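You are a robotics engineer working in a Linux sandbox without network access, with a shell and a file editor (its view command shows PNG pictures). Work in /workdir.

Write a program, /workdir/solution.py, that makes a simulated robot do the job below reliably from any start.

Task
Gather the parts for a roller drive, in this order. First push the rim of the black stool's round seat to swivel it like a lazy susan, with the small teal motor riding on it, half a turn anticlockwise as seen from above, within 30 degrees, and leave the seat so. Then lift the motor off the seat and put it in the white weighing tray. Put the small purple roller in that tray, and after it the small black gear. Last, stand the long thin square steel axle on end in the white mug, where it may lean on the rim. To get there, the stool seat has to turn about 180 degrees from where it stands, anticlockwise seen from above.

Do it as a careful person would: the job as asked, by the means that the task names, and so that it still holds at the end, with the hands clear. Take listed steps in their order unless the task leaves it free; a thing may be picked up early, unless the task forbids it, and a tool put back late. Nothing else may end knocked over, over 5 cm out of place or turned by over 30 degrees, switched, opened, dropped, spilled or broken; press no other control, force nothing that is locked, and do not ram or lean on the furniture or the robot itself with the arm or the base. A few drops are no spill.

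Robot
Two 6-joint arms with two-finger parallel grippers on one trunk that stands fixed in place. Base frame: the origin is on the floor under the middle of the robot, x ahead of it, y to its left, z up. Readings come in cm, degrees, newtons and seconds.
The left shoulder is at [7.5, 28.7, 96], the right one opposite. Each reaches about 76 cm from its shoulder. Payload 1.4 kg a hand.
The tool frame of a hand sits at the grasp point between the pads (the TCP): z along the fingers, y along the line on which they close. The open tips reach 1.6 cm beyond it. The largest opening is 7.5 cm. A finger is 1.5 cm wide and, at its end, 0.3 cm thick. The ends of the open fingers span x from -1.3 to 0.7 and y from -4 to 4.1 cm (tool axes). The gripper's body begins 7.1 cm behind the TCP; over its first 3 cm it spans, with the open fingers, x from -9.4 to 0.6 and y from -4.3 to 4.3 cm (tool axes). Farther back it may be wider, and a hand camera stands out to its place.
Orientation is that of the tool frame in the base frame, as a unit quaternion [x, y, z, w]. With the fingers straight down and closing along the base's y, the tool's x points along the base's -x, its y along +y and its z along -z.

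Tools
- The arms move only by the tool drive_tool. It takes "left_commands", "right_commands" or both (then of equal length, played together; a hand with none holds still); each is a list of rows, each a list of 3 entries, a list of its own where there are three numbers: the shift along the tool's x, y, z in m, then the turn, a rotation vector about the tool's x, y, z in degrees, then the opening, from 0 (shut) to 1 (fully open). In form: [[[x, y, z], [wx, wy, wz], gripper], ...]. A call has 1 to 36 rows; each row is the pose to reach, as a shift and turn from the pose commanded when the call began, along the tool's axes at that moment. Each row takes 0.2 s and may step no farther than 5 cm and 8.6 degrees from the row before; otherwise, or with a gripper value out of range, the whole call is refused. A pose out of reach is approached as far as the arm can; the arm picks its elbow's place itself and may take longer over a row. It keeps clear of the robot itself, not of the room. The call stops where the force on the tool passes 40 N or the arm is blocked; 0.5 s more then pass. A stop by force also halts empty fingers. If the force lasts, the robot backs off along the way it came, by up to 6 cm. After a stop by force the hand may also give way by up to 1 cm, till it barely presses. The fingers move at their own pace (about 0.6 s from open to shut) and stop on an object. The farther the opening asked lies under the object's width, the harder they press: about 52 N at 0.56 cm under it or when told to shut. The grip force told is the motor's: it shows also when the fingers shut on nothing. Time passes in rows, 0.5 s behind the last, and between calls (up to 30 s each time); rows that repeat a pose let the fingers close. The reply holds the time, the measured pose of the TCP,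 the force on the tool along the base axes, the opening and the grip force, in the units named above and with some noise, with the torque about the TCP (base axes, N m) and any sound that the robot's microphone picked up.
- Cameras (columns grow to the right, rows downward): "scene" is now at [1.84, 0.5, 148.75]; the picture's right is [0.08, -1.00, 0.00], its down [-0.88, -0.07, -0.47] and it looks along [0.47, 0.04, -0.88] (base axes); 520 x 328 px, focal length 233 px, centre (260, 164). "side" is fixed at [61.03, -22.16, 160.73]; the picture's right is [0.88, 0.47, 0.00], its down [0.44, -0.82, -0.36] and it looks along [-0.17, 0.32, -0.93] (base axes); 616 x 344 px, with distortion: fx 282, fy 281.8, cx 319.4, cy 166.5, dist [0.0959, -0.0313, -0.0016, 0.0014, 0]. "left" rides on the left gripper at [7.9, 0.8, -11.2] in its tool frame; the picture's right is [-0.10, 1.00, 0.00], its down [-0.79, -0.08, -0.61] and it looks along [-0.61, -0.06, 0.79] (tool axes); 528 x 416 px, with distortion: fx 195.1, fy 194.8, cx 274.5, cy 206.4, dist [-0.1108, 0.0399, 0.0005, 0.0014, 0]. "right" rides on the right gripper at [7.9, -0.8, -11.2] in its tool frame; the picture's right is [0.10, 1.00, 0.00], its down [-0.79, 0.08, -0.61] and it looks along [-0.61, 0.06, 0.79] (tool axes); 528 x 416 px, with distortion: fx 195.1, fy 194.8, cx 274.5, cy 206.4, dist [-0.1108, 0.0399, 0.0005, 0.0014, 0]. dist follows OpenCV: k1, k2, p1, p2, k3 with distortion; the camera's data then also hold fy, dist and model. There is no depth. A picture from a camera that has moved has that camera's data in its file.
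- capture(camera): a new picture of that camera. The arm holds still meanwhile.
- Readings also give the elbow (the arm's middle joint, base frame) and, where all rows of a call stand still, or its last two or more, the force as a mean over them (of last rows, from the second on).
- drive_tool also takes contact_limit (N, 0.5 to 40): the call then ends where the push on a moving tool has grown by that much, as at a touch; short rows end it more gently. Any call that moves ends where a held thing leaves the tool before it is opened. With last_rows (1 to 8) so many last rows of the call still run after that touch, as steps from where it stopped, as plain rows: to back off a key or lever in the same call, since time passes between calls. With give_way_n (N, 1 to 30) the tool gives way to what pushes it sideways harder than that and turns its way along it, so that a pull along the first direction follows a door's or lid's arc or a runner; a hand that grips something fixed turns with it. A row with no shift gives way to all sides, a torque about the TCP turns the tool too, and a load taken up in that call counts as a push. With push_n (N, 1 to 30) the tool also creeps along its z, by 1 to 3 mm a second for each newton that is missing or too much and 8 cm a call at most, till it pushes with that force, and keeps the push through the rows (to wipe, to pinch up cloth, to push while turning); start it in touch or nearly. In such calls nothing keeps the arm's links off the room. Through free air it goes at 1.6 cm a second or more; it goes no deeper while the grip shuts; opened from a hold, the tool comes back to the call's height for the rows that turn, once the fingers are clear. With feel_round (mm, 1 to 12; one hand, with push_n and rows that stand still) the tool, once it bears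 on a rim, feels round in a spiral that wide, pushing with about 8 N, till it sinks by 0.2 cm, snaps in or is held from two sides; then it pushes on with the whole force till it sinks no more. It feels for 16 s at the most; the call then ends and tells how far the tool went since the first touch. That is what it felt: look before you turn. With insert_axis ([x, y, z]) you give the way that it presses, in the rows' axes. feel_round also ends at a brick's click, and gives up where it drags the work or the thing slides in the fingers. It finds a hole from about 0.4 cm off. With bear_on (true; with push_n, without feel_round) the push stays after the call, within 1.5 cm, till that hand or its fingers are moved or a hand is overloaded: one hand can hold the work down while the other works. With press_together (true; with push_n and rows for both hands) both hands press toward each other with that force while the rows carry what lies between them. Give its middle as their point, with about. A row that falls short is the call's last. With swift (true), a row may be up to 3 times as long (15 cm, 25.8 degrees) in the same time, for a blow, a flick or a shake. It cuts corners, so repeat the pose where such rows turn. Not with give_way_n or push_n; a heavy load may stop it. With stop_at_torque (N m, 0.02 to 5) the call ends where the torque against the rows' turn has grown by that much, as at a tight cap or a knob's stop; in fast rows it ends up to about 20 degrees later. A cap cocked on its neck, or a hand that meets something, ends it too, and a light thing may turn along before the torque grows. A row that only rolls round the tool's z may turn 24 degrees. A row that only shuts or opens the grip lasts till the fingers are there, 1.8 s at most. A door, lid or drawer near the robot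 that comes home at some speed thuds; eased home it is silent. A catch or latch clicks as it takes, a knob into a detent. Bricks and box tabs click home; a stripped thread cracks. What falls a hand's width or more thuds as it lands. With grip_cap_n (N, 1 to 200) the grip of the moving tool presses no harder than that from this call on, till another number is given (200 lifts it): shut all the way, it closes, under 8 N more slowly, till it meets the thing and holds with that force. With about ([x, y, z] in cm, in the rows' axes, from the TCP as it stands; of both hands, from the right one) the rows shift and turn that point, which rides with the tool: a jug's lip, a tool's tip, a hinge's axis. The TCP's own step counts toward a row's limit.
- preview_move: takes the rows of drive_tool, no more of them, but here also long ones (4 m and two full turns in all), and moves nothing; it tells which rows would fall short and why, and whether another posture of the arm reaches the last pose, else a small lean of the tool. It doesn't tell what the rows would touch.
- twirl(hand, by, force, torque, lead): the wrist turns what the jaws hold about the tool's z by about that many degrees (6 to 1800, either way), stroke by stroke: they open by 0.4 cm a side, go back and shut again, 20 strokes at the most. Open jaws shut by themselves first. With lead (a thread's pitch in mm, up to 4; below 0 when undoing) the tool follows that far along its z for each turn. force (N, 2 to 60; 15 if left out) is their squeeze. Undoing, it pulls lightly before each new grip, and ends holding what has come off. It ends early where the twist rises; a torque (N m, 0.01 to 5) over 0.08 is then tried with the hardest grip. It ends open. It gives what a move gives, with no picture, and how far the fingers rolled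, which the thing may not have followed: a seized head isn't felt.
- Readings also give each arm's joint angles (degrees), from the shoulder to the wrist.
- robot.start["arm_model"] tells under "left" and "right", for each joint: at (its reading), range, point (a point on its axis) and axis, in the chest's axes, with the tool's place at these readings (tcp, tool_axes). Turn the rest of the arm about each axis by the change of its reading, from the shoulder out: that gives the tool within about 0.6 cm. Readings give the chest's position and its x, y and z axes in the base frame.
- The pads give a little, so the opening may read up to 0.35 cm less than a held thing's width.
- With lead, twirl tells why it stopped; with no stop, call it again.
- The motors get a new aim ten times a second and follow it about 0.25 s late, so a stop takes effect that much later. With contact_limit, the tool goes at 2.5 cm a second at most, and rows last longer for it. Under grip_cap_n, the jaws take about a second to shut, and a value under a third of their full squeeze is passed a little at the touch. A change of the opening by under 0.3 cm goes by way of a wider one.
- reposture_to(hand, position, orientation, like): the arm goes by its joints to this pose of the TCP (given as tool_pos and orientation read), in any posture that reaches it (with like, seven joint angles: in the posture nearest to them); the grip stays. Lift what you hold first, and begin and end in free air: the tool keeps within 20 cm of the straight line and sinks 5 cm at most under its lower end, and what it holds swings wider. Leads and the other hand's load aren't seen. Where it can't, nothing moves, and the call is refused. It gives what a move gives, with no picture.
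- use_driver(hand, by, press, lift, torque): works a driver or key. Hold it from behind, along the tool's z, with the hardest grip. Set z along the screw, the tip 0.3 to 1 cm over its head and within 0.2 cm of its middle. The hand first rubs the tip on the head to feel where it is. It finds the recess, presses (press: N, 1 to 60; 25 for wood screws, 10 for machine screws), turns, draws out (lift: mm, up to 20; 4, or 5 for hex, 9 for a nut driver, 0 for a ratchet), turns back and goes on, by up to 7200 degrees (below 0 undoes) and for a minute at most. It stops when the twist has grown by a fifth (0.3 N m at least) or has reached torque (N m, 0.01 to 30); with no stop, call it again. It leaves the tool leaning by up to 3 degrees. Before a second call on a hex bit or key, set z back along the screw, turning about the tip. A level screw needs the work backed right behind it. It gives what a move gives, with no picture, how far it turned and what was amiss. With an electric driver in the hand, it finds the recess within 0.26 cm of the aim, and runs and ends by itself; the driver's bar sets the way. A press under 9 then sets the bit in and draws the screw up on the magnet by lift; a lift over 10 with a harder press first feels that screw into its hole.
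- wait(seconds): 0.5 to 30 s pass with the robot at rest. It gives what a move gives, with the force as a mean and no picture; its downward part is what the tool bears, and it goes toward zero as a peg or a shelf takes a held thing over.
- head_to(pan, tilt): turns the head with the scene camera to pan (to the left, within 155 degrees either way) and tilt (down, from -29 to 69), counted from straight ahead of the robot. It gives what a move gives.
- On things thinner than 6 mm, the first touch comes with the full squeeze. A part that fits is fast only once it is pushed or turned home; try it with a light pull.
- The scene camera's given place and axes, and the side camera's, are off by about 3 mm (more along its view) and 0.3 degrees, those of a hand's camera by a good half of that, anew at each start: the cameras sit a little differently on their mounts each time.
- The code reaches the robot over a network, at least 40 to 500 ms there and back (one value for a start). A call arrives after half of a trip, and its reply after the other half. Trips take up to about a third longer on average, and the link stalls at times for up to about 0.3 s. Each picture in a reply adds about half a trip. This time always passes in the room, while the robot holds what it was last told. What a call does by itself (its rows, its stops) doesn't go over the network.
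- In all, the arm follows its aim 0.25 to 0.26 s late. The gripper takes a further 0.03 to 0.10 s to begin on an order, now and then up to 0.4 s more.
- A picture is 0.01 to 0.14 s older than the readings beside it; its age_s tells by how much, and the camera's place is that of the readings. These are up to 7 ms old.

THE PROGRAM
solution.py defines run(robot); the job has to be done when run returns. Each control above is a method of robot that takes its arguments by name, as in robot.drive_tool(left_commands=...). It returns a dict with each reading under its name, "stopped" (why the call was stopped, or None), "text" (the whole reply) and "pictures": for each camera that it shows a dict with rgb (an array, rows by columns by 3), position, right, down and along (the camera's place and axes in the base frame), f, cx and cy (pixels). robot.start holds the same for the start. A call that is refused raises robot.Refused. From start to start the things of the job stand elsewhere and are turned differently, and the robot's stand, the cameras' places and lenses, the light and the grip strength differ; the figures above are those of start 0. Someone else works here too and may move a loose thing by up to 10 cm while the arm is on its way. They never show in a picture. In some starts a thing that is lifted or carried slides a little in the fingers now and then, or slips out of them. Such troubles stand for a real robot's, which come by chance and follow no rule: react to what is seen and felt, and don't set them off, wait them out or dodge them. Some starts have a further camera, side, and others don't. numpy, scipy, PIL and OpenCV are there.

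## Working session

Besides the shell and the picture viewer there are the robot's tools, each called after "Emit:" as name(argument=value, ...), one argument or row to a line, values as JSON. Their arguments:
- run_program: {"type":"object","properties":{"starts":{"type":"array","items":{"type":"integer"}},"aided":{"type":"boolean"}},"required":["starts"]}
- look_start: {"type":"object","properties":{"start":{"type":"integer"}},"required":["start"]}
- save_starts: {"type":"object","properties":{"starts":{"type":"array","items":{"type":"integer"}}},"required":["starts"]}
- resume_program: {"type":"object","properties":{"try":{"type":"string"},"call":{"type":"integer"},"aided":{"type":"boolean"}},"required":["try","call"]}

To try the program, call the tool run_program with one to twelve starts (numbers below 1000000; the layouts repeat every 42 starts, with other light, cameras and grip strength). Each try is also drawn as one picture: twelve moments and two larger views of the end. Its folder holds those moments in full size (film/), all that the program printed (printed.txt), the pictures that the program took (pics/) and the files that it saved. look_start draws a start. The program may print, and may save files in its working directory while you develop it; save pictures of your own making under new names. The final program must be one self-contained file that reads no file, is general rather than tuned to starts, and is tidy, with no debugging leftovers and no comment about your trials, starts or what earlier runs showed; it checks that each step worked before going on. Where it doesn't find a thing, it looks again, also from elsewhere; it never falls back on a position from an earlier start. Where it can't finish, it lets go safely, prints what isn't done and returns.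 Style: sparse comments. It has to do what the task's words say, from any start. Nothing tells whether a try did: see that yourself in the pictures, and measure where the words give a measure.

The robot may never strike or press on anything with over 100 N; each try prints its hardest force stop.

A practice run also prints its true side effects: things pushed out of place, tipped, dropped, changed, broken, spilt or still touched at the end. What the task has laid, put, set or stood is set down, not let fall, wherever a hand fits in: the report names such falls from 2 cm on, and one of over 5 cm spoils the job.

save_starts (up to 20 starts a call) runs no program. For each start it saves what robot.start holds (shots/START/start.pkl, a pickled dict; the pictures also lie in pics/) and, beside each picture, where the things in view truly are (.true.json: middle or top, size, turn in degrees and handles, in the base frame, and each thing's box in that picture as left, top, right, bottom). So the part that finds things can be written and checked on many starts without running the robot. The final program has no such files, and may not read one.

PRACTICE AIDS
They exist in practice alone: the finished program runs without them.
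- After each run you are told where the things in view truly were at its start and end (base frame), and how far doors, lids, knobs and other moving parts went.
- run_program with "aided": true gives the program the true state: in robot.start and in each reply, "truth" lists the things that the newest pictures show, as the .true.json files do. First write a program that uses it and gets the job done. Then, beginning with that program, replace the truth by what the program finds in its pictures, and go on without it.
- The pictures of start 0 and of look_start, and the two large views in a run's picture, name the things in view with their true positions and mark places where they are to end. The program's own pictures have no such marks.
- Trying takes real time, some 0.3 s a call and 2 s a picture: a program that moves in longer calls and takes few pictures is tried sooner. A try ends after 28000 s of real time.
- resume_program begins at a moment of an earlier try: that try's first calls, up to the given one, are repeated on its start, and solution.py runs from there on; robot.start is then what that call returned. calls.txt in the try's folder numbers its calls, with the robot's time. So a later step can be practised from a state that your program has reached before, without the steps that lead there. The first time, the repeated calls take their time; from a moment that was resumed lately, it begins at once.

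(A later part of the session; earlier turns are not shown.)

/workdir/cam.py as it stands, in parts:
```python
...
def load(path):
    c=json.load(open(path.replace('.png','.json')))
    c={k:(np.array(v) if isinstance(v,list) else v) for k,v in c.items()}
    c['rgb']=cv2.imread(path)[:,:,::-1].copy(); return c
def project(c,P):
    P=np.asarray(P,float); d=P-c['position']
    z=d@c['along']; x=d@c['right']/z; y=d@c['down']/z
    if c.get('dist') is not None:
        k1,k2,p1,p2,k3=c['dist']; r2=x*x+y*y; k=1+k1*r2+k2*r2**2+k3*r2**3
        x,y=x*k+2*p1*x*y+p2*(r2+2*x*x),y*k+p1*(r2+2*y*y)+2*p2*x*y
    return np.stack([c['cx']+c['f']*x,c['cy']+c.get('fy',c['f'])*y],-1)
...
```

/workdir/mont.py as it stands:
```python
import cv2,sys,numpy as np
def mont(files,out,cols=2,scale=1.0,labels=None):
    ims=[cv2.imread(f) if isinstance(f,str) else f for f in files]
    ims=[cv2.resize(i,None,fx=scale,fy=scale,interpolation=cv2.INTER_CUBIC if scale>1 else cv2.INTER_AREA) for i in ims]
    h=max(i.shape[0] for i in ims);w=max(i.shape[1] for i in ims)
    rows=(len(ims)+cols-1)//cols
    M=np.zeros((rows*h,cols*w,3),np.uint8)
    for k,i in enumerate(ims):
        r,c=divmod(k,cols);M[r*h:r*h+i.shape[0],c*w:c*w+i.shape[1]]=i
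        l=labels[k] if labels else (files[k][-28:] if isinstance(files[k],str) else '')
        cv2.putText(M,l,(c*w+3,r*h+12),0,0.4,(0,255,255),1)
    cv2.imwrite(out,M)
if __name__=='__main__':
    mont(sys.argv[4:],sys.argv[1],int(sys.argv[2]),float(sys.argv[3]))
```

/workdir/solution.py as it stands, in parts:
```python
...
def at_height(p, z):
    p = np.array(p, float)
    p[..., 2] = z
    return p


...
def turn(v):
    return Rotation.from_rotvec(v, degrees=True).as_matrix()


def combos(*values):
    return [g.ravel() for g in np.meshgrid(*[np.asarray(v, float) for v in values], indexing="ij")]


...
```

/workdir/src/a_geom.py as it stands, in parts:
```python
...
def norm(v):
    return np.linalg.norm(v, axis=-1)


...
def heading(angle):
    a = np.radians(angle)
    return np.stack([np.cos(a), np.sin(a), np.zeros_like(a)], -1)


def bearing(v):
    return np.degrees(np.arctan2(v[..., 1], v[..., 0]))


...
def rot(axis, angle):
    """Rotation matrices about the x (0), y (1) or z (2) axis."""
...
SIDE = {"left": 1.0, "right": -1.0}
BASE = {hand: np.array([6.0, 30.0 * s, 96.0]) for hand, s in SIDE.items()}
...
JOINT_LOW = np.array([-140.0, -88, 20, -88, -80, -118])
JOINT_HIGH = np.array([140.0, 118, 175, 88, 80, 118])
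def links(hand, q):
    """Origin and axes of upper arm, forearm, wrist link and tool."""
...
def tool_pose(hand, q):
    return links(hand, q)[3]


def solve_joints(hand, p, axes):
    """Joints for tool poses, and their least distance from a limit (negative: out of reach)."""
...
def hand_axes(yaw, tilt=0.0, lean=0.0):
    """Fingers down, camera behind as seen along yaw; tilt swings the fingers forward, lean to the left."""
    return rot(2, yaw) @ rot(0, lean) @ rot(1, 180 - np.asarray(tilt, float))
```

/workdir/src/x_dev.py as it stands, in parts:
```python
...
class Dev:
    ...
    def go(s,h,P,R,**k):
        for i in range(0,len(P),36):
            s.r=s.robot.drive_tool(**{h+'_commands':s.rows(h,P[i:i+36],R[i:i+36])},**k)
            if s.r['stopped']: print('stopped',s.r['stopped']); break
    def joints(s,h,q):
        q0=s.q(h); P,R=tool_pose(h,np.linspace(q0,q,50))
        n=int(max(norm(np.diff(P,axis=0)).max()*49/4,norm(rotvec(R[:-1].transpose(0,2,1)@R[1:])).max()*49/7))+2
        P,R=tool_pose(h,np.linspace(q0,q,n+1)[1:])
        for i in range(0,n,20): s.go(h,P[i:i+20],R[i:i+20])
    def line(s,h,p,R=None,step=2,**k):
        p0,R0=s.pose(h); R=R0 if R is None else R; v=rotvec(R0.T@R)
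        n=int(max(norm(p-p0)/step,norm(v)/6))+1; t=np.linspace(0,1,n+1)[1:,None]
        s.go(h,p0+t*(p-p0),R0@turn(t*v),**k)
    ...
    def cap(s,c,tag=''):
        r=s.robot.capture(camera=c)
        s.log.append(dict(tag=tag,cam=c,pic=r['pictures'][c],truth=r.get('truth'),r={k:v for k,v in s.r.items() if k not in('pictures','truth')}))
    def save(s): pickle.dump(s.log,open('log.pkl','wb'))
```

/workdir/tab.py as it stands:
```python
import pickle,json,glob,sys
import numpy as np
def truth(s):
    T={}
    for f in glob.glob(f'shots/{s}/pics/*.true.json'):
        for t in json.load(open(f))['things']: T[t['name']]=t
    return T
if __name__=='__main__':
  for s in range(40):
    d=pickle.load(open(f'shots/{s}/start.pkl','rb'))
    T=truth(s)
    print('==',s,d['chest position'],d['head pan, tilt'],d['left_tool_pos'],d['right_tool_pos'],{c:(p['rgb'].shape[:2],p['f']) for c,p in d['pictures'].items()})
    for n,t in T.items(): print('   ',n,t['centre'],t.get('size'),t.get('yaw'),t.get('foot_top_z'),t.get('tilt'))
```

View /workdir/v/a.png

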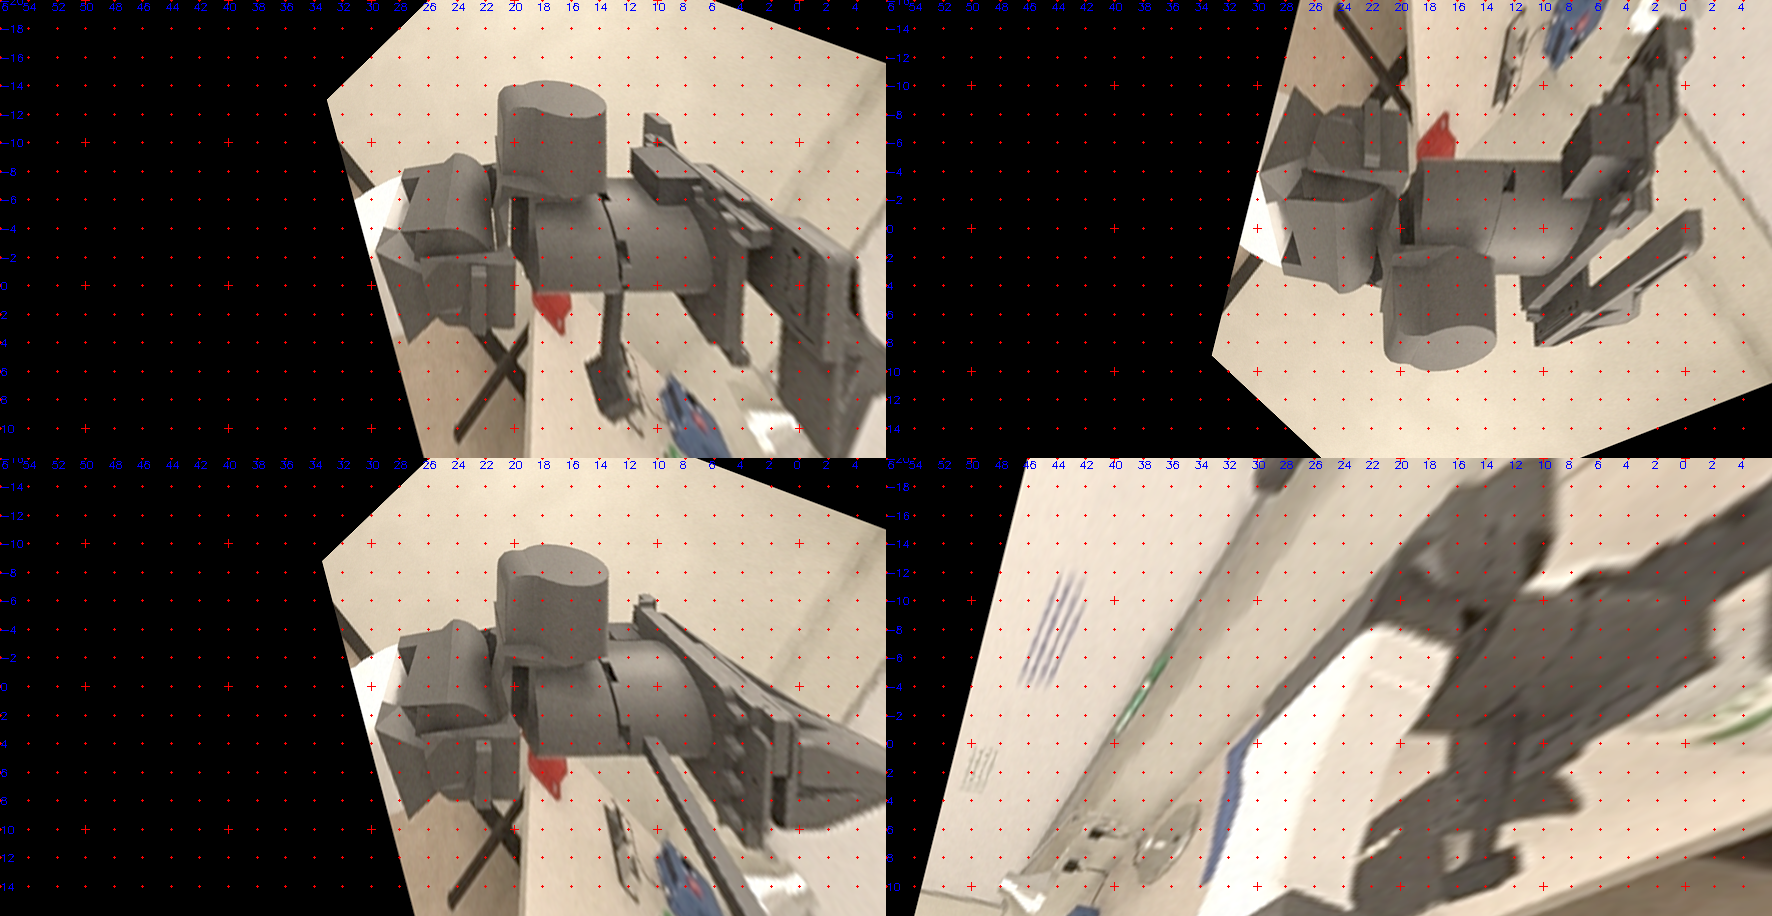

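View /workdir/v/b.png

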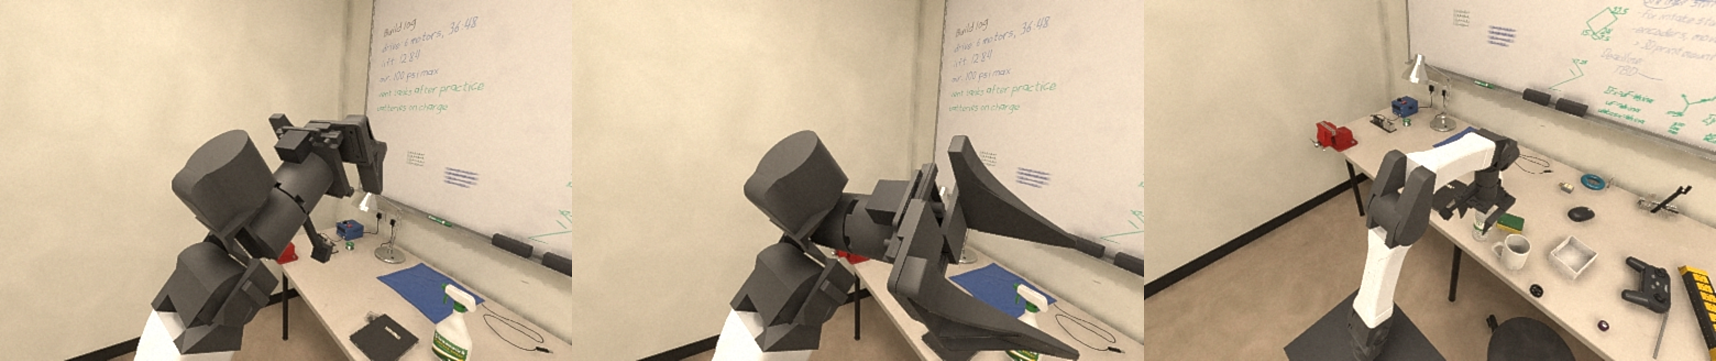

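```bash
cd /workdir; cat > src/b_world.py <<'E'
# The arm as spheres (x, y, z, radius) in the frames of its links. Fingers count y from their pad.
FINGER = np.array([(0.45, 0.15, 1.4, 0.2), (-1.0, 0.15, 1.4, 0.2), (0.3, 0.3, 0, 0.35), (-1.5, 0.3, 0, 0.35),
                   (0.1, 0.5, -1.4, 0.55), (-2.1, 0.5, -1.4, 0.55), (-0.1, 0.7, -2.8, 0.8), (-2.9, 0.7, -2.8, 0.8),
                   (-0.3, 0.9, -4.4, 1.0), (-4.2, 0.9, -4.4, 1.0),
                   (-0.6, 1.3, -6.5, 1.4), (-4.4, 1.3, -6.5, 1.4), (-8.0, 1.3, -6.8, 1.3)])
PALM = np.array([(x, y, -8.6, 1.8) for x in (-1.0, -4.4, -7.8) for y in (-3, 0, 3)]
                + [(-4.4, 0, -11.5, 3.4), (-4.4, 0, -16.5, 3.6), (-8.0, 0, -10.5, 2.0),
                   (1.0, 0, -12.4, 1.0), (3.5, 0, -12.4, 1.0), (6.0, 0, -12.4, 1.2), (8.6, 0, -12.1, 2.0)])
ARM_LINKS = (np.array([(x, 0, 0, 3.8) for x in (10, 15, 20)] + [(26.4, 0, 0, 4.5)]),
             np.array([(1.4 + 23.8 * t, 0, 5.8 * (1 - t), 3.8) for t in (0, 0.17, 0.34, 0.5, 0.67, 0.84)]),
             np.array([(0, 0, 0, 4.6), (7.4, 0, 4.2, 3.7), (7.4, 0, 6.8, 3.7), (4.8, 0, 6.8, 3.2)]))
TIPS = [0, 1, len(FINGER), len(FINGER) + 1]
FINGERS = 2 * len(FINGER)
FULL_OPEN = 7.5

BENCH_Z, BENCH_THICK = 74.0, 3.0
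SEAT_Z, SEAT_RADIUS = 49.5, 14.7
MOTOR = np.array([6.2, 3.9, 3.3])
TRAY = np.array([12.5, 9.5, 4.5])
MUG_RADIUS, MUG_HEIGHT = 3.9, 9.5
AXLE_LENGTH, AXLE_THICK = 20.1, 0.6


def arm_spheres(hand, q, width, load=None):
    """Centres and radii of the spheres: fingers first, the load (given in the tool frame) last."""
    frames = links(hand, q)
    finger = FINGER + [0, width / 2, 0, 0]
    parts = [(np.vstack([finger, finger * [1, -1, 1, 1], PALM]), frames[3])] + list(zip(ARM_LINKS, frames))
    if load is not None:
        parts.append((load, frames[3]))
    centres = [o[..., None, :] + s[:, :3] @ np.swapaxes(axes, -1, -2) for s, (o, axes) in parts]
    return np.concatenate(centres, -2), np.concatenate([s[:, 3] for s, _ in parts])


# Solids are functions that give the signed distance of points.
def outside(*excess):
    return np.sqrt(sum(np.maximum(e, 0) ** 2 for e in excess)) + np.minimum(np.maximum.reduce(excess), 0)


def box(centre, size, yaw=0.0):
    def distance(p):
        d = np.abs((p - centre) @ rot(2, yaw)) - np.asarray(size) / 2
        return outside(d[..., 0], d[..., 1], d[..., 2])
    return distance


def cylinder(centre, radius, low, high):
    def distance(p):
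        radial = np.hypot(p[..., 0] - centre[0], p[..., 1] - centre[1])
        return outside(radial - radius, np.abs(p[..., 2] - (low + high) / 2) - (high - low) / 2)
    return distance


def balls(centres, radii):
    def distance(p):
        square = (p ** 2).sum(-1)[..., None] - 2 * p @ centres.T + (centres ** 2).sum(-1)
        return (np.sqrt(np.maximum(square, 0)) - radii).min(-1)
    return distance


def grown(solid, by):
    return lambda p: solid(p) - by


TRUNK = [box([3.0, 0, 86.8], [25.2, 82, 5]), cylinder([0, 0], 6.0, 0, 160)]


def gaps(solids, centres, radii):
    return np.minimum.reduce([solid(centres) for solid in solids]) - radii


def plan_path(start, goal, clearance, margin=2.5):
    """Joint waypoints that keep the margin, or near the two ends as much of it as these have."""
    weight = np.array([0.9, 0.9, 0.7, 0.45, 0.35, 0.25])
    ends = np.array([start, goal], float)
    at_ends = clearance(ends) - 0.3

    def length(a, b):
        return norm((a - b) * weight)

    def free(a, b):
        q = np.linspace(a, b, int(length(a, b) / 1.2) + 2)
        need = np.minimum((at_ends + 0.1 * length(q[:, None], ends)).min(1), margin)
        return bool((clearance(q) >= need).all())

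    if free(*ends):
        return list(ends)
    rng = np.random.default_rng(0)
    trees = [[[ends[0]]], [[ends[1]]]]
    for step in range(3000):
        mine, other = trees[step % 2], trees[1 - step % 2]
        around = ends[0] + rng.random() * (ends[1] - ends[0])
        aim = np.clip(around + rng.normal(0, rng.choice([15, 40]), 6), JOINT_LOW + 4, JOINT_HIGH - 4)
        branch = mine[np.argmin(length(np.array([b[-1] for b in mine]), aim))]
        aim = branch[-1] + (aim - branch[-1]) * min(1, rng.choice([8, 25]) / max(length(branch[-1], aim), 1e-6))
        if not free(branch[-1], aim):
            continue
        mine.append(branch + [aim])
        facing = other[np.argmin(length(np.array([b[-1] for b in other]), aim))]
        if free(aim, facing[-1]):
            path = (mine[-1] + facing[::-1])[::-1 if step % 2 else 1]
            break
    else:
        return None
    for _ in range(60):
        i, j = sorted(rng.choice(len(path) - 1, 2, replace=False))
        a, b = (path[k] + rng.random() * (path[k + 1] - path[k]) for k in (i, j))
        if free(a, b):
            path = path[:i + 1] + [a, b] + path[j + 1:]
    return path


E
cat > t2.py <<'E'
from solution import *
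np.set_printoptions(precision=1,suppress=True,linewidth=200)
for seat,ty in (([45,0],0),([50,5],0),([50,-5],0),([38.9,-31.8],-45),([46,-24.7],-45)):
  c=np.array(seat+[0.]); bench=box(c+heading(ty)*(4.5+40)+[0,0,72.5],[80,400,3],ty)
  for h in SIDE:
    res=[]
    th=np.arange(60,301,5.)
    for dy in (-90,-60,-30,0,30,60,90,180):
     for inward in (0,15,30,45):
      R=rot(2,th+180)@rot(1,-inward)@hand_axes(dy)
      p=c+heading(th)*(SEAT_RADIUS+1)+[0,0,48]
      q,m=solve_joints(h,p,R)
      g=gaps(TRUNK+[bench],*arm_spheres(h,q,0)).min(-1)
      ok=th[(m>3)&(g>2.5)]
      if len(ok)>10: res.append(f'{dy}/{inward}:{ok.min():.0f}-{ok.max():.0f}')
    print(seat,h,' '.join(res))
E
cat src/a_geom.py src/b_world.py > solution.py; python3 t2.py
```

```text
[45, 0] left -60/0:100-160 -60/15:105-175 -30/15:110-180 -30/30:105-180 0/15:115-185 0/30:110-190 30/0:130-180 30/15:125-195 30/30:115-195 60/0:135-185 60/15:125-180
[45, 0] right -60/0:175-225 -60/15:180-235 -30/0:180-230 -30/15:165-235 -30/30:165-245 0/15:175-245 0/30:170-250 30/15:180-250 30/30:180-255 60/0:200-260 60/15:185-255
[50, 5] left -90/15:130-180 -60/0:110-160 -60/15:110-180 -60/30:115-175 -30/15:110-185 -30/30:105-185 0/15:120-195 0/30:110-195 30/15:125-200 30/30:115-200 60/0:135-195 60/15:125-190 60/30:120-185
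[50, 5] right -30/30:190-245 0/30:195-250 30/30:200-255
[50, -5] left -30/30:105-160 0/30:110-165 30/30:115-170
[50, -5] right -60/0:165-225 -60/15:170-235 -60/30:175-240 -30/15:160-235 -30/30:160-245 0/15:165-240 0/30:165-250 30/15:175-250 30/30:175-255 60/0:200-250 60/15:180-250 60/30:185-245 90/15:180-230
[38.9, -31.8] left 
[38.9, -31.8] right -30/0:115-185 0/0:80-195 0/15:90-200 30/0:75-205 30/15:85-205 60/0:80-215 60/15:95-160 90/0:90-195 180/0:85-145
[46, -24.7] left 
[46, -24.7] right -30/0:120-190 -30/15:130-195 0/0:110-200 0/15:115-200 0/30:120-205 30/0:125-210 30/15:120-210 30/30:130-215 60/0:130-220 60/15:130-215 90/0:130-205 90/15:135-205
```

```bash
cd /workdir; cat > src/x_exp.py <<'E'
def run(robot):
    np.set_printoptions(precision=2,suppress=True)
    d=Dev(robot)
    d.joints('left',[20,0,90,80,0,0]); d.joints('right',[-60,0,90,80,0,0])
    d.r=robot.head_to(pan=0,tilt=60); d.cap('scene','all')
    c=np.array([45,0,0.]); bench=box(c+heading(0)*(4.5+40)+[0,0,72.5],[80,400,3],0)
    solids=TRUNK+[bench,cylinder(c,SEAT_RADIUS,43,53)]
    h='left'; d.g[h]=0
    def pose(th,r,z,dy=0,inward=30): return c+heading(th)*r+[0,0,z], rot(2,np.asarray(th)+180)@rot(1,-inward)@hand_axes(dy)
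    def goto(p,R):
        q,m=solve_joints(h,p,R)
        path=plan_path(d.q(h),q,lambda q:gaps(solids,*arm_spheres(h,q,0)).min(-1))
        P=np.vstack([np.linspace(a,b,int(np.abs(a-b).max()/3)+2)[1:] for a,b in zip(path,path[1:])])
        d.go(h,*tool_pose(h,P))
    def state(tag):
        p=d.pose(h)[0]-c; T={t['name']:t for t in d.r['truth']}
        F=np.array(d.r[h+'_contact_force'])@rot(2,bearing(p))
        print(tag,'th %.1f r %.2f z %.2f'%(bearing(p)%360,norm(p[:2]),p[2]),F,T.get('stool seat',{}).get('now'))
    goto(*pose(150,22,45,0,40)); state('view'); d.cap(h,'rim')
    for z,press in ((48.5,0.7),(48.5,1.5),(47.7,1.5)):
        goto(*pose(120,19,z)); d.line(h,*pose(120,19,z)); state('out'); d.cap(h,'rim')
        d.line(h,*pose(120,17,z)); r0=17
        for i in range(8):
            a=d.pose(h)[0]; d.line(h,a-0.5*heading(120)); state(' in')
            if norm(d.pose(h)[0]-a)<0.12: break
        d.line(h,d.pose(h)[0]-(press-0.5)*heading(120)); state('press'); d.cap(h,'rim')
        p=d.pose(h)[0]-c
        d.go(h,*pose(np.linspace(120,180,21)[1:],norm(p[:2]),p[2])); state('end'); d.cap(h,'rim');d.cap('scene','rim')
        d.line(h,*pose(180,21,z)); state('off')
    d.r=robot.wait(seconds=3); state('wait')
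    d.save()
E
cat src/a_geom.py src/b_world.py src/x_dev.py src/x_exp.py > solution.py
```

```text
(no output)
```

Emit:
run_program(
  starts=[0],
  aided=true,
)

```text
start 0: the program ran to its end; ended at 88 s after 49 calls; force stops 0; side effects: stock motor was dragged, not carried; picture: runs/006_start0/film.png
truly, at the start (base frame, cm): stool seat middle [45.0, 0.0, 46.3], turned to -0.0 degrees (shut 0.0, open 360.0); spare motor middle [43.1, -7.5, 51.1], turned -151.0 degrees; weighing tray middle [70.1, 7.1, 76.2], turned -10.0 degrees; roller middle [55.3, -7.9, 75.0], turned -6.0 degrees; small spur gear middle [51.9, 10.0, 74.6], turned 155.0 degrees; square axle middle [67.1, -20.0, 74.3], turned 0.0 degrees; mug middle [55.2, 22.6, 78.7], turned 123.0 degrees; lid middle [57.0, 35.0, 95.0], turned -90.0 degrees; water bottle middle [57.0, 35.0, 84.6], turned -90.0 degrees
truly, at the end (base frame, cm): stool seat middle [45.0, 0.0, 46.3], turned to 155.5 degrees (shut 0.0, open 360.0); spare motor middle [49.8, 6.0, 51.1], turned 5.0 degrees; weighing tray middle [70.1, 7.1, 76.2], turned -10.0 degrees; roller middle [55.3, -7.9, 75.0], turned -6.0 degrees; small spur gear middle [51.9, 10.0, 74.6], turned 155.0 degrees; square axle middle [67.1, -20.0, 74.3], turned 0.0 degrees; mug middle [55.2, 22.6, 78.7], turned 123.0 degrees; swivel stool middle [45.0, 0.0, 21.5], turned -90.0 degrees; hood flap middle [59.8, -65.2, 113.0], turned to 0.0 degrees (shut 0.0, open -75.0)
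truly, parts that move: stool seat turns from 0 (shut) to 360 (open) degrees: -0 at the start, -0 to 155.5 on the way, 155.5 at the end; hood flap turns from 0 (shut) to -75 (open) degrees: 0 at the start, 0 to 0 on the way, 0 at the end
view th 149.4 r 21.91 z 44.72 [-1.51 -0.2   2.  ] -0.0
out th 120.0 r 18.95 z 48.50 [-0.33  2.04 -2.4 ] -0.0
 in th 119.8 r 16.60 z 48.57 [ 1.19  0.47 -2.3 ] 0.0
 in th 120.0 r 16.58 z 48.52 [ 2.9  -0.98  0.5 ] 0.0
press th 120.0 r 16.58 z 48.52 [3.5  0.87 0.4 ] 0.0
end th 177.0 r 17.56 z 48.52 [ 3.74 -4.51  4.2 ] 54.9
off th 186.2 r 19.17 z 48.96 [-0.68  1.18  0.9 ] 56.2
out th 119.7 r 19.00 z 48.41 [-0.25 -0.43  1.8 ] 56.2
 in th 119.7 r 16.67 z 48.44 [ 2.32 -0.98  3.7 ] 56.1
 in th 120.2 r 16.67 z 48.32 [4.92 0.49 6.1 ] 56.1
 in th 120.5 r 16.66 z 48.22 [6.98 2.39 7.1 ] 56.1
 in th 120.7 r 16.67 z 48.17 [8.65 1.85 9.3 ] 56.0
press th 120.8 r 16.67 z 48.13 [11.63  0.75 15.6 ] 55.8
end th 180.3 r 17.57 z 47.76 [ 2.09 -1.31  0.  ] 110.3
off th 183.6 r 19.59 z 48.63 [-0.08  0.31 -4.8 ] 110.5
out th 119.8 r 18.99 z 47.68 [-0.01 -0.22  1.2 ] 110.5
 in th 120.2 r 16.63 z 47.71 [ 0.28 -0.51  2.2 ] 110.5
 in th 120.5 r 16.57 z 47.65 [ 3.53 -0.11  4.7 ] 110.5
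 in th 120.6 r 16.57 z 47.54 [ 5.34 -0.6   8.3 ] 110.3
press th 121.1 r 16.64 z 47.34 [ 6.72 -0.08  9.2 ] 109.9
end th 178.1 r 17.62 z 46.74 [ 2.01 -3.24 -1.2 ] 155.4
off th 184.2 r 19.74 z 48.03 [-0.87  0.46 -4.5 ] 155.5
wait th 184.2 r 19.76 z 48.02 [-1.08  0.28 -3.  ] 155.5
```

```bash
cd /workdir; ls runs/006_start0/pics/*.png | tr '\n' ' '; f=($(ls runs/006_start0/pics/*.png | tail -n +6)); python3 mont.py v/b.png 3 1.2 ${f[@]:0:5} ${f[-1]}
```

```text
runs/006_start0/pics/000_left.png runs/006_start0/pics/000_right.png runs/006_start0/pics/000_scene.png runs/006_start0/pics/000_side.png runs/006_start0/pics/005_scene.png runs/006_start0/pics/010_left.png runs/006_start0/pics/014_left.png runs/006_start0/pics/019_left.png runs/006_start0/pics/022_left.png runs/006_start0/pics/024_scene.png runs/006_start0/pics/030_left.png runs/006_start0/pics/038_left.png runs/006_start0/pics/041_left.png runs/006_start0/pics/042_scene.png runs/006_start0/pics/048_left.png runs/006_start0/pics/055_left.png runs/006_start0/pics/058_left.png runs/006_start0/pics/059_scene.png 
```

View /workdir/v/b.png

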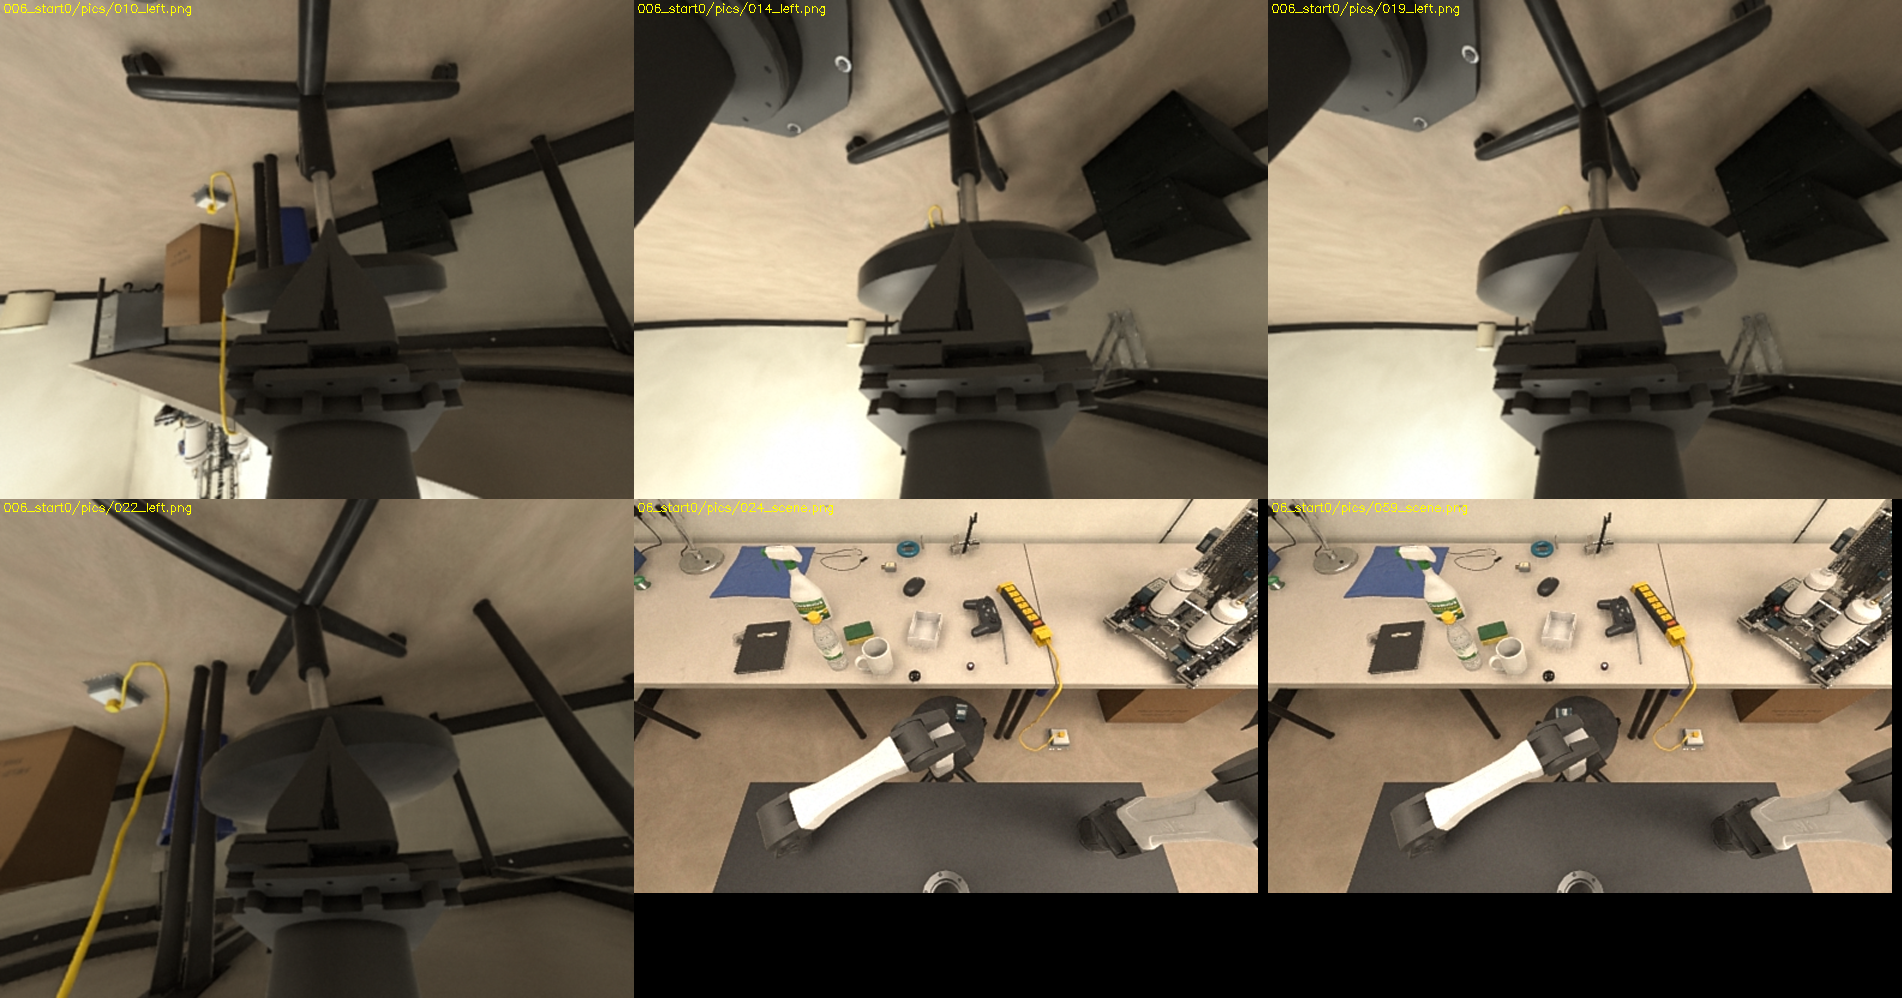

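```bash
cd /workdir; cat > t3.py <<'E'
from cam import *
from solution import *
import pickle,sys
from mont import mont
np.set_printoptions(precision=2,suppress=True)
L=[l for l in pickle.load(open('runs/006_start0/log.pkl','rb')) if l['cam']=='left']
out=[]
for l in (L[0],L[2],L[3]):
    im=cv2.resize((255*(l['pic']['rgb'][:,:,::-1]/255.)**0.6).astype(np.uint8),None,fx=2,fy=2)
    for z,col in((43.1,(0,0,255)),(46.3,(0,255,0)),(49.5,(255,0,0))):
        for u in project(l['pic'],heading(np.arange(0,360,4.))*15+[45,0,z]): cv2.circle(im,tuple((u*2).astype(int)),1,col,-1)
    out.append(im[250:620,280:860])
mont(out,'v/a.png',3)
def cloud(t):
    c=np.array(t['centre']);s=np.array(t['size'])
    if t['name'] in('roller','small spur gear','lid'):
        return np.vstack([heading(np.arange(0,360,10.))*s[0]/2+c+[0,0,k*s[2]/2] for k in(-1,1)])
    return np.array(combos([-.5,.5],[-.5,.5],[-.5,.5])).T*s@rot(2,t['yaw']).T+c
def fit(pic,truth,tcp):
    T=[t for t in truth if 'box' in t and t['name'] in('roller','small spur gear','lid','weighing tray','spare motor','stool seat')]
    def res(x):
        o=[]
        for t in T:
            P=cloud(t) if 'size' in t else np.vstack([heading(np.arange(0,360,10.))*15+at_height(t['centre'],z) for z in(45,48)])
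            P=(P-tcp-x[3:])@turn(x[:3])+tcp
            u=project(pic,P); o+=list(np.r_[u.min(0),u.max(0)]-t['box'])
        return np.r_[o,x[3:]/0.7,x[:3]/10]
    r=optimize.least_squares(res,np.zeros(6),loss='soft_l1');r=optimize.least_squares(res,r.x,loss='cauchy')
    return r.x,len(T),(np.abs(r.fun[:-6])<1.5).sum()
for l in pickle.load(open('runs/005_start0/log.pkl','rb')):
    if l['tag']=='err' and l['cam']=='left':
        p=np.array(l['r'][l['cam']+'_tool_pos']);print(l['cam'],p,*fit(l['pic'],l['truth'],p))
for s in range(10):
    d=pickle.load(open(f'shots/{s}/start.pkl','rb'))
    for h in SIDE: print(s,h,*fit(d['pictures'][h],json.load(open(f'shots/{s}/pics/000_{h}.true.json'))['things'],np.array(d[h+'_tool_pos'])))
E
python3 t3.py
```

```text
left [42.18 30.1  97.99] [0. 0. 0. 0. 0. 0.] 0 0
left [42.18 30.1  97.99] [0. 0. 0. 0. 0. 0.] 0 0
left [42.18 30.1  97.99] [0. 0. 0. 0. 0. 0.] 0 0
left [42.18 30.1  97.99] [0. 0. 0. 0. 0. 0.] 0 0
left [42.18 30.1  97.99] [0. 0. 0. 0. 0. 0.] 0 0
left [44.36 -0.01 89.7 ] [0. 0. 0. 0. 0. 0.] 0 0
left [53.99  0.93 81.96] [0. 0. 0. 0. 0. 0.] 0 0
left [53.78  1.07 75.86] [0. 0. 0. 0. 0. 0.] 0 0
0 left [ 3.13  0.33 -1.79  0.25 -0.06 -0.19] 4 16
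0 right [ 3.72 -3.26 -1.95 -0.29  0.46  0.05] 4 14
1 left [ 0.75 -0.12  1.44 -0.16  0.1  -0.1 ] 6 22
1 right [-0.62  2.62 -4.96 -0.54  0.36 -0.25] 5 18
2 left [0.4  1.22 2.82 0.18 0.16 0.08] 5 18
2 right [ 1.25 -1.36  2.98 -0.17  0.02 -0.05] 4 15
3 left [-1.94 -4.   -0.65 -0.51 -0.31 -0.14] 4 14
3 right [ 0.61  3.74 -0.54 -0.15 -0.36  0.1 ] 5 17
4 left [-0.94  0.26  2.28  0.05 -0.1  -0.43] 4 15
4 right [ 0.2  -3.05 -1.84  0.04  0.18 -0.27] 6 23
5 left [-0.18 -0.11  0.63 -0.47 -0.1   0.07] 6 21
5 right [-1.4  -1.88  3.23 -0.11 -0.11 -0.18] 4 14
6 left [ 1.13  1.92  3.49 -0.1  -0.11 -0.39] 4 15
6 right [-2.76  3.49  3.07 -0.52 -1.78 -0.08] 6 20
7 left [ 1.66 -2.32 -0.97  0.13  0.16 -0.33] 4 16
7 right [ 1.09 -4.71  3.69  0.01  0.05 -0.13] 5 18
8 left [-0.91 -1.    5.32 -0.39 -0.14 -0.5 ] 5 18
8 right [ 0.04 -1.7   0.91 -0.07  0.22 -0.24] 5 18
9 left [-0.04  0.08  1.4  -0.6  -0.2   0.17] 5 18
9 right [-1.02 -2.33 -3.    0.16  0.39 -0.28] 5 16
```

View /workdir/v/a.png

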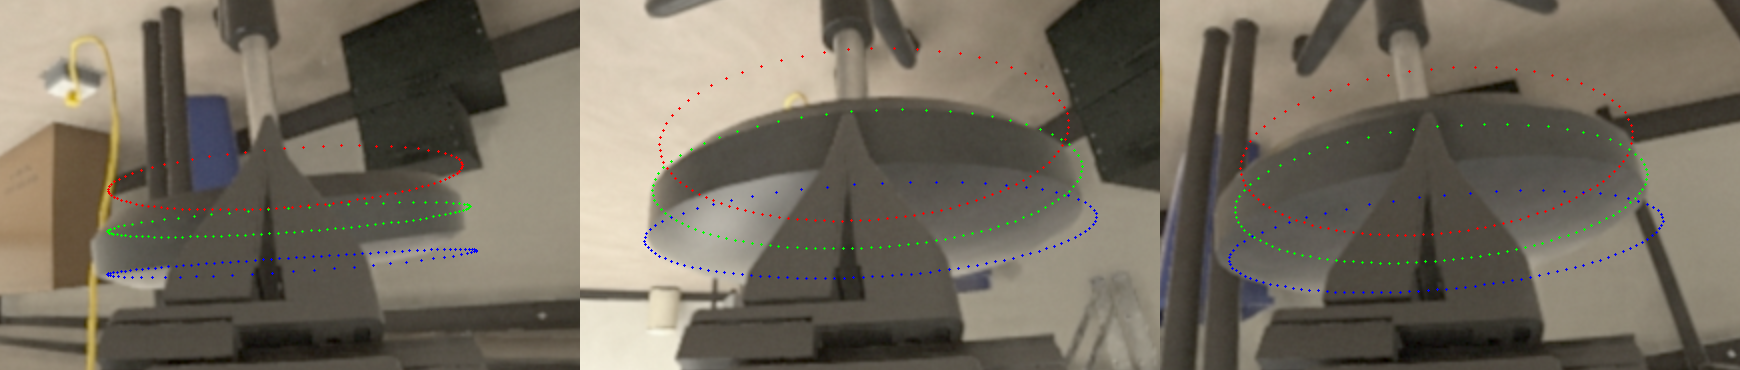

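```bash
cd /workdir; sed -i 's/SEAT_Z, SEAT_RADIUS = 49.5, 14.7/SEAT_Z, SEAT_RADIUS = 49.5, 15.0/' src/b_world.py; cat src/a_geom.py src/b_world.py > lib0.py; cat > t4.py <<'E'
from lib0 import *
from tab import truth
np.set_printoptions(precision=1,suppress=True,linewidth=200)
def world(T):
    c=at_height(T['stool seat']['centre'],0); ty=T['square axle']['yaw']; A=rot(2,ty)
    W={}
    W['bench']=box(c+heading(ty)*(4.5+40)+[0,0,72.5],[80,400,3],ty)
    W['bottle']=cylinder(c+A@[12,35,0],3.3,74,95.6)
    W['ctrl']=box(c+A@[31.7,-12.8,76.5],[19,11.9,6],ty+10)
    W['sponge']=box(c+A@[24,30,75.6],[7,10,3.2],ty+20)
    m=T['mug']; mc=np.array(m['centre'])-heading(m['yaw'])*1.9
    W['mug']=cylinder(mc,3.9,74,83.5); W['handle']=box(mc+heading(m['yaw'])*5.7+[0,0,.5],[4,1.4,7],m['yaw'])
    return W,c,mc
for s in range(42):
    T=truth(s);W,c,mc=world(T)
    tc=np.array(T['weighing tray']['centre']);tyaw=T['weighing tray']['yaw']
    outer=box(tc,TRAY,tyaw);inner=box(tc,TRAY+[-.6,-.6,20],tyaw)
    walls=lambda p:np.maximum(outer(p),-inner(p))
    line=f'{s:2d}'
    for h in SIDE:
        D=norm((tc-BASE[h])[:2]); b=bearing(tc-BASE[h]); line+=f' | {h[0]} D{D:.0f}'
        u,v,yaw,tilt,lean=combos(np.linspace(-3.4,3.4,5),np.linspace(-2,2,3),np.arange(-120,121,15),np.arange(0,70,5),np.arange(-60,61,10))
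        R=hand_axes(b+yaw,tilt,lean)
        for drop in (0,1.5,3):
            obj=at_height(tc,75.6+drop)+np.c_[u,v,0*u]@rot(2,tyaw).T
            q,m=solve_joints(h,obj-R@[-.2,0,1],R); ok=np.where(m>3)[0]
            n=0
            if len(ok):
                C,r=arm_spheres(h,q[ok],4.6)
                good=(gaps([walls],C,r).min(-1)>0.3)&(gaps(list(W.values()),C[:,FINGERS:],r[FINGERS:]).min(-1)>1)
                n=len(set(zip(u[ok][good],v[ok][good])))
            line+=f' {n:2d}'
        mo=T['spare motor']
        for across in (0,90):
            yaw,tilt,lean=combos([90+across,270+across],np.arange(-50,51,5),np.arange(-40,41,5))
            R=hand_axes(mo['yaw']+yaw,tilt,lean)
            q,m=solve_joints(h,np.array(mo['centre'])+[0,0,.3]-R@[-.2,0,.6],R)
            C,r=arm_spheres(h,q,7); good=(m>3)&(gaps(TRUNK+[W['bench']],C,r).min(-1)>2)
            line+=' lean %s'%(np.abs(lean[good]).min() if good.any() else '-')
    print(line)
E
python3 t4.py
```

```text
 0 | l D68  1  6 14 lean 0.0 lean 15.0 | r D74  0  0  4 lean 5.0 lean 0.0
 1 | l D73  0  0  4 lean 0.0 lean 20.0 | r D84  0  0  0 lean 0.0 lean 15.0
 2 | l D69  0  6 14 lean - lean - | r D76  0  0  0 lean - lean -
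 3 | l D74  0  0  2 lean 10.0 lean 25.0 | r D78  0  0  0 lean 20.0 lean 5.0
 4 | l D71  0  1 14 lean 0.0 lean 10.0 | r D73  0  0  5 lean 10.0 lean 10.0
 5 | l D74  0  0  0 lean - lean - | r D88  0  0  0 lean - lean -
 6 | l D74  0  0  3 lean 30.0 lean 0.0 | r D79  0  0  0 lean - lean -
 7 | l D64  5 10 14 lean 0.0 lean 30.0 | r D71  0  2 14 lean 0.0 lean 25.0
 8 | l D68  0  5 14 lean - lean - | r D70  0  1 14 lean - lean -
 9 | l D63  6 10 14 lean - lean 30.0 | r D73  0  0  6 lean - lean -
10 | l D65  6 12 15 lean - lean - | r D71  0  0 13 lean - lean -
11 | l D63  6 12 14 lean 5.0 lean 25.0 | r D68  0  6 14 lean 20.0 lean 10.0
12 | l D75  0  0  0 lean 35.0 lean 0.0 | r D81  0  0  0 lean - lean -
13 | l D74  0  0  3 lean 15.0 lean 0.0 | r D80  0  0  0 lean 20.0 lean 0.0
14 | l D102  0  0  0 lean - lean - | r D66  4 10 15 lean 40.0 lean 15.0
15 | l D72  0  0  9 lean 0.0 lean 35.0 | r D74  0  0  3 lean 0.0 lean 35.0
16 | l D72  0  0  8 lean 0.0 lean 15.0 | r D74  0  0  1 lean 0.0 lean 0.0
17 | l D70  0  2 14 lean 0.0 lean 20.0 | r D73  0  0  6 lean - lean -
18 | l D72  0  0  6 lean 0.0 lean 20.0 | r D76  0  0  0 lean 0.0 lean 25.0
19 | l D73  0  0  6 lean - lean - | r D75  0  0  0 lean 0.0 lean 20.0
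20 | l D74  0  0  2 lean 20.0 lean 0.0 | r D74  0  0  3 lean - lean -
21 | l D72  0  0  8 lean 0.0 lean 20.0 | r D79  0  0  0 lean 15.0 lean 20.0
22 | l D75  0  0  1 lean - lean - | r D82  0  0  0 lean - lean -
23 | l D75  0  0  1 lean - lean - | r D76  0  0  0 lean 0.0 lean 30.0
24 | l D73  0  0  7 lean - lean - | r D80  0  0  0 lean - lean -
25 | l D68  0  7 14 lean 0.0 lean 0.0 | r D69  0  3 14 lean 0.0 lean 20.0
26 | l D76  0  0  1 lean 0.0 lean 30.0 | r D79  0  0  0 lean 5.0 lean 25.0
27 | l D75  0  0  0 lean - lean - | r D79  0  0  0 lean - lean -
28 | l D68  1  7 14 lean 25.0 lean 0.0 | r D74  0  0  2 lean - lean -
29 | l D70  0  6 13 lean - lean - | r D75  0  0  1 lean - lean -
30 | l D65  6  8 15 lean 15.0 lean 0.0 | r D71  0  0 13 lean 25.0 lean 0.0
31 | l D67  1  6 14 lean 0.0 lean 30.0 | r D77  0  0  0 lean - lean -
32 | l D70  0  6 14 lean - lean - | r D77  0  0  0 lean 10.0 lean 40.0
33 | l D69  0  4 14 lean 15.0 lean 35.0 | r D72  0  0 11 lean - lean -
34 | l D100  0  0  0 lean - lean - | r D67  3  6 14 lean 20.0 lean 0.0
35 | l D75  0  0  0 lean 10.0 lean 0.0 | r D86  0  0  0 lean 20.0 lean 0.0
36 | l D75  0  0  1 lean 5.0 lean 0.0 | r D81  0  0  0 lean 0.0 lean 15.0
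37 | l D73  0  0  2 lean 25.0 lean 10.0 | r D85  0  0  0 lean - lean -
38 | l D69  0  6 14 lean - lean - | r D71  0  1 14 lean - lean -
39 | l D97  0  0  0 lean - lean - | r D72  0  0 12 lean 35.0 lean 15.0
40 | l D68  0  4 14 lean 35.0 lean - | r D69  0  3 14 lean - lean -
41 | l D68  4  6 14 lean - lean - | r D76  0  0  0 lean 15.0 lean 20.0
```

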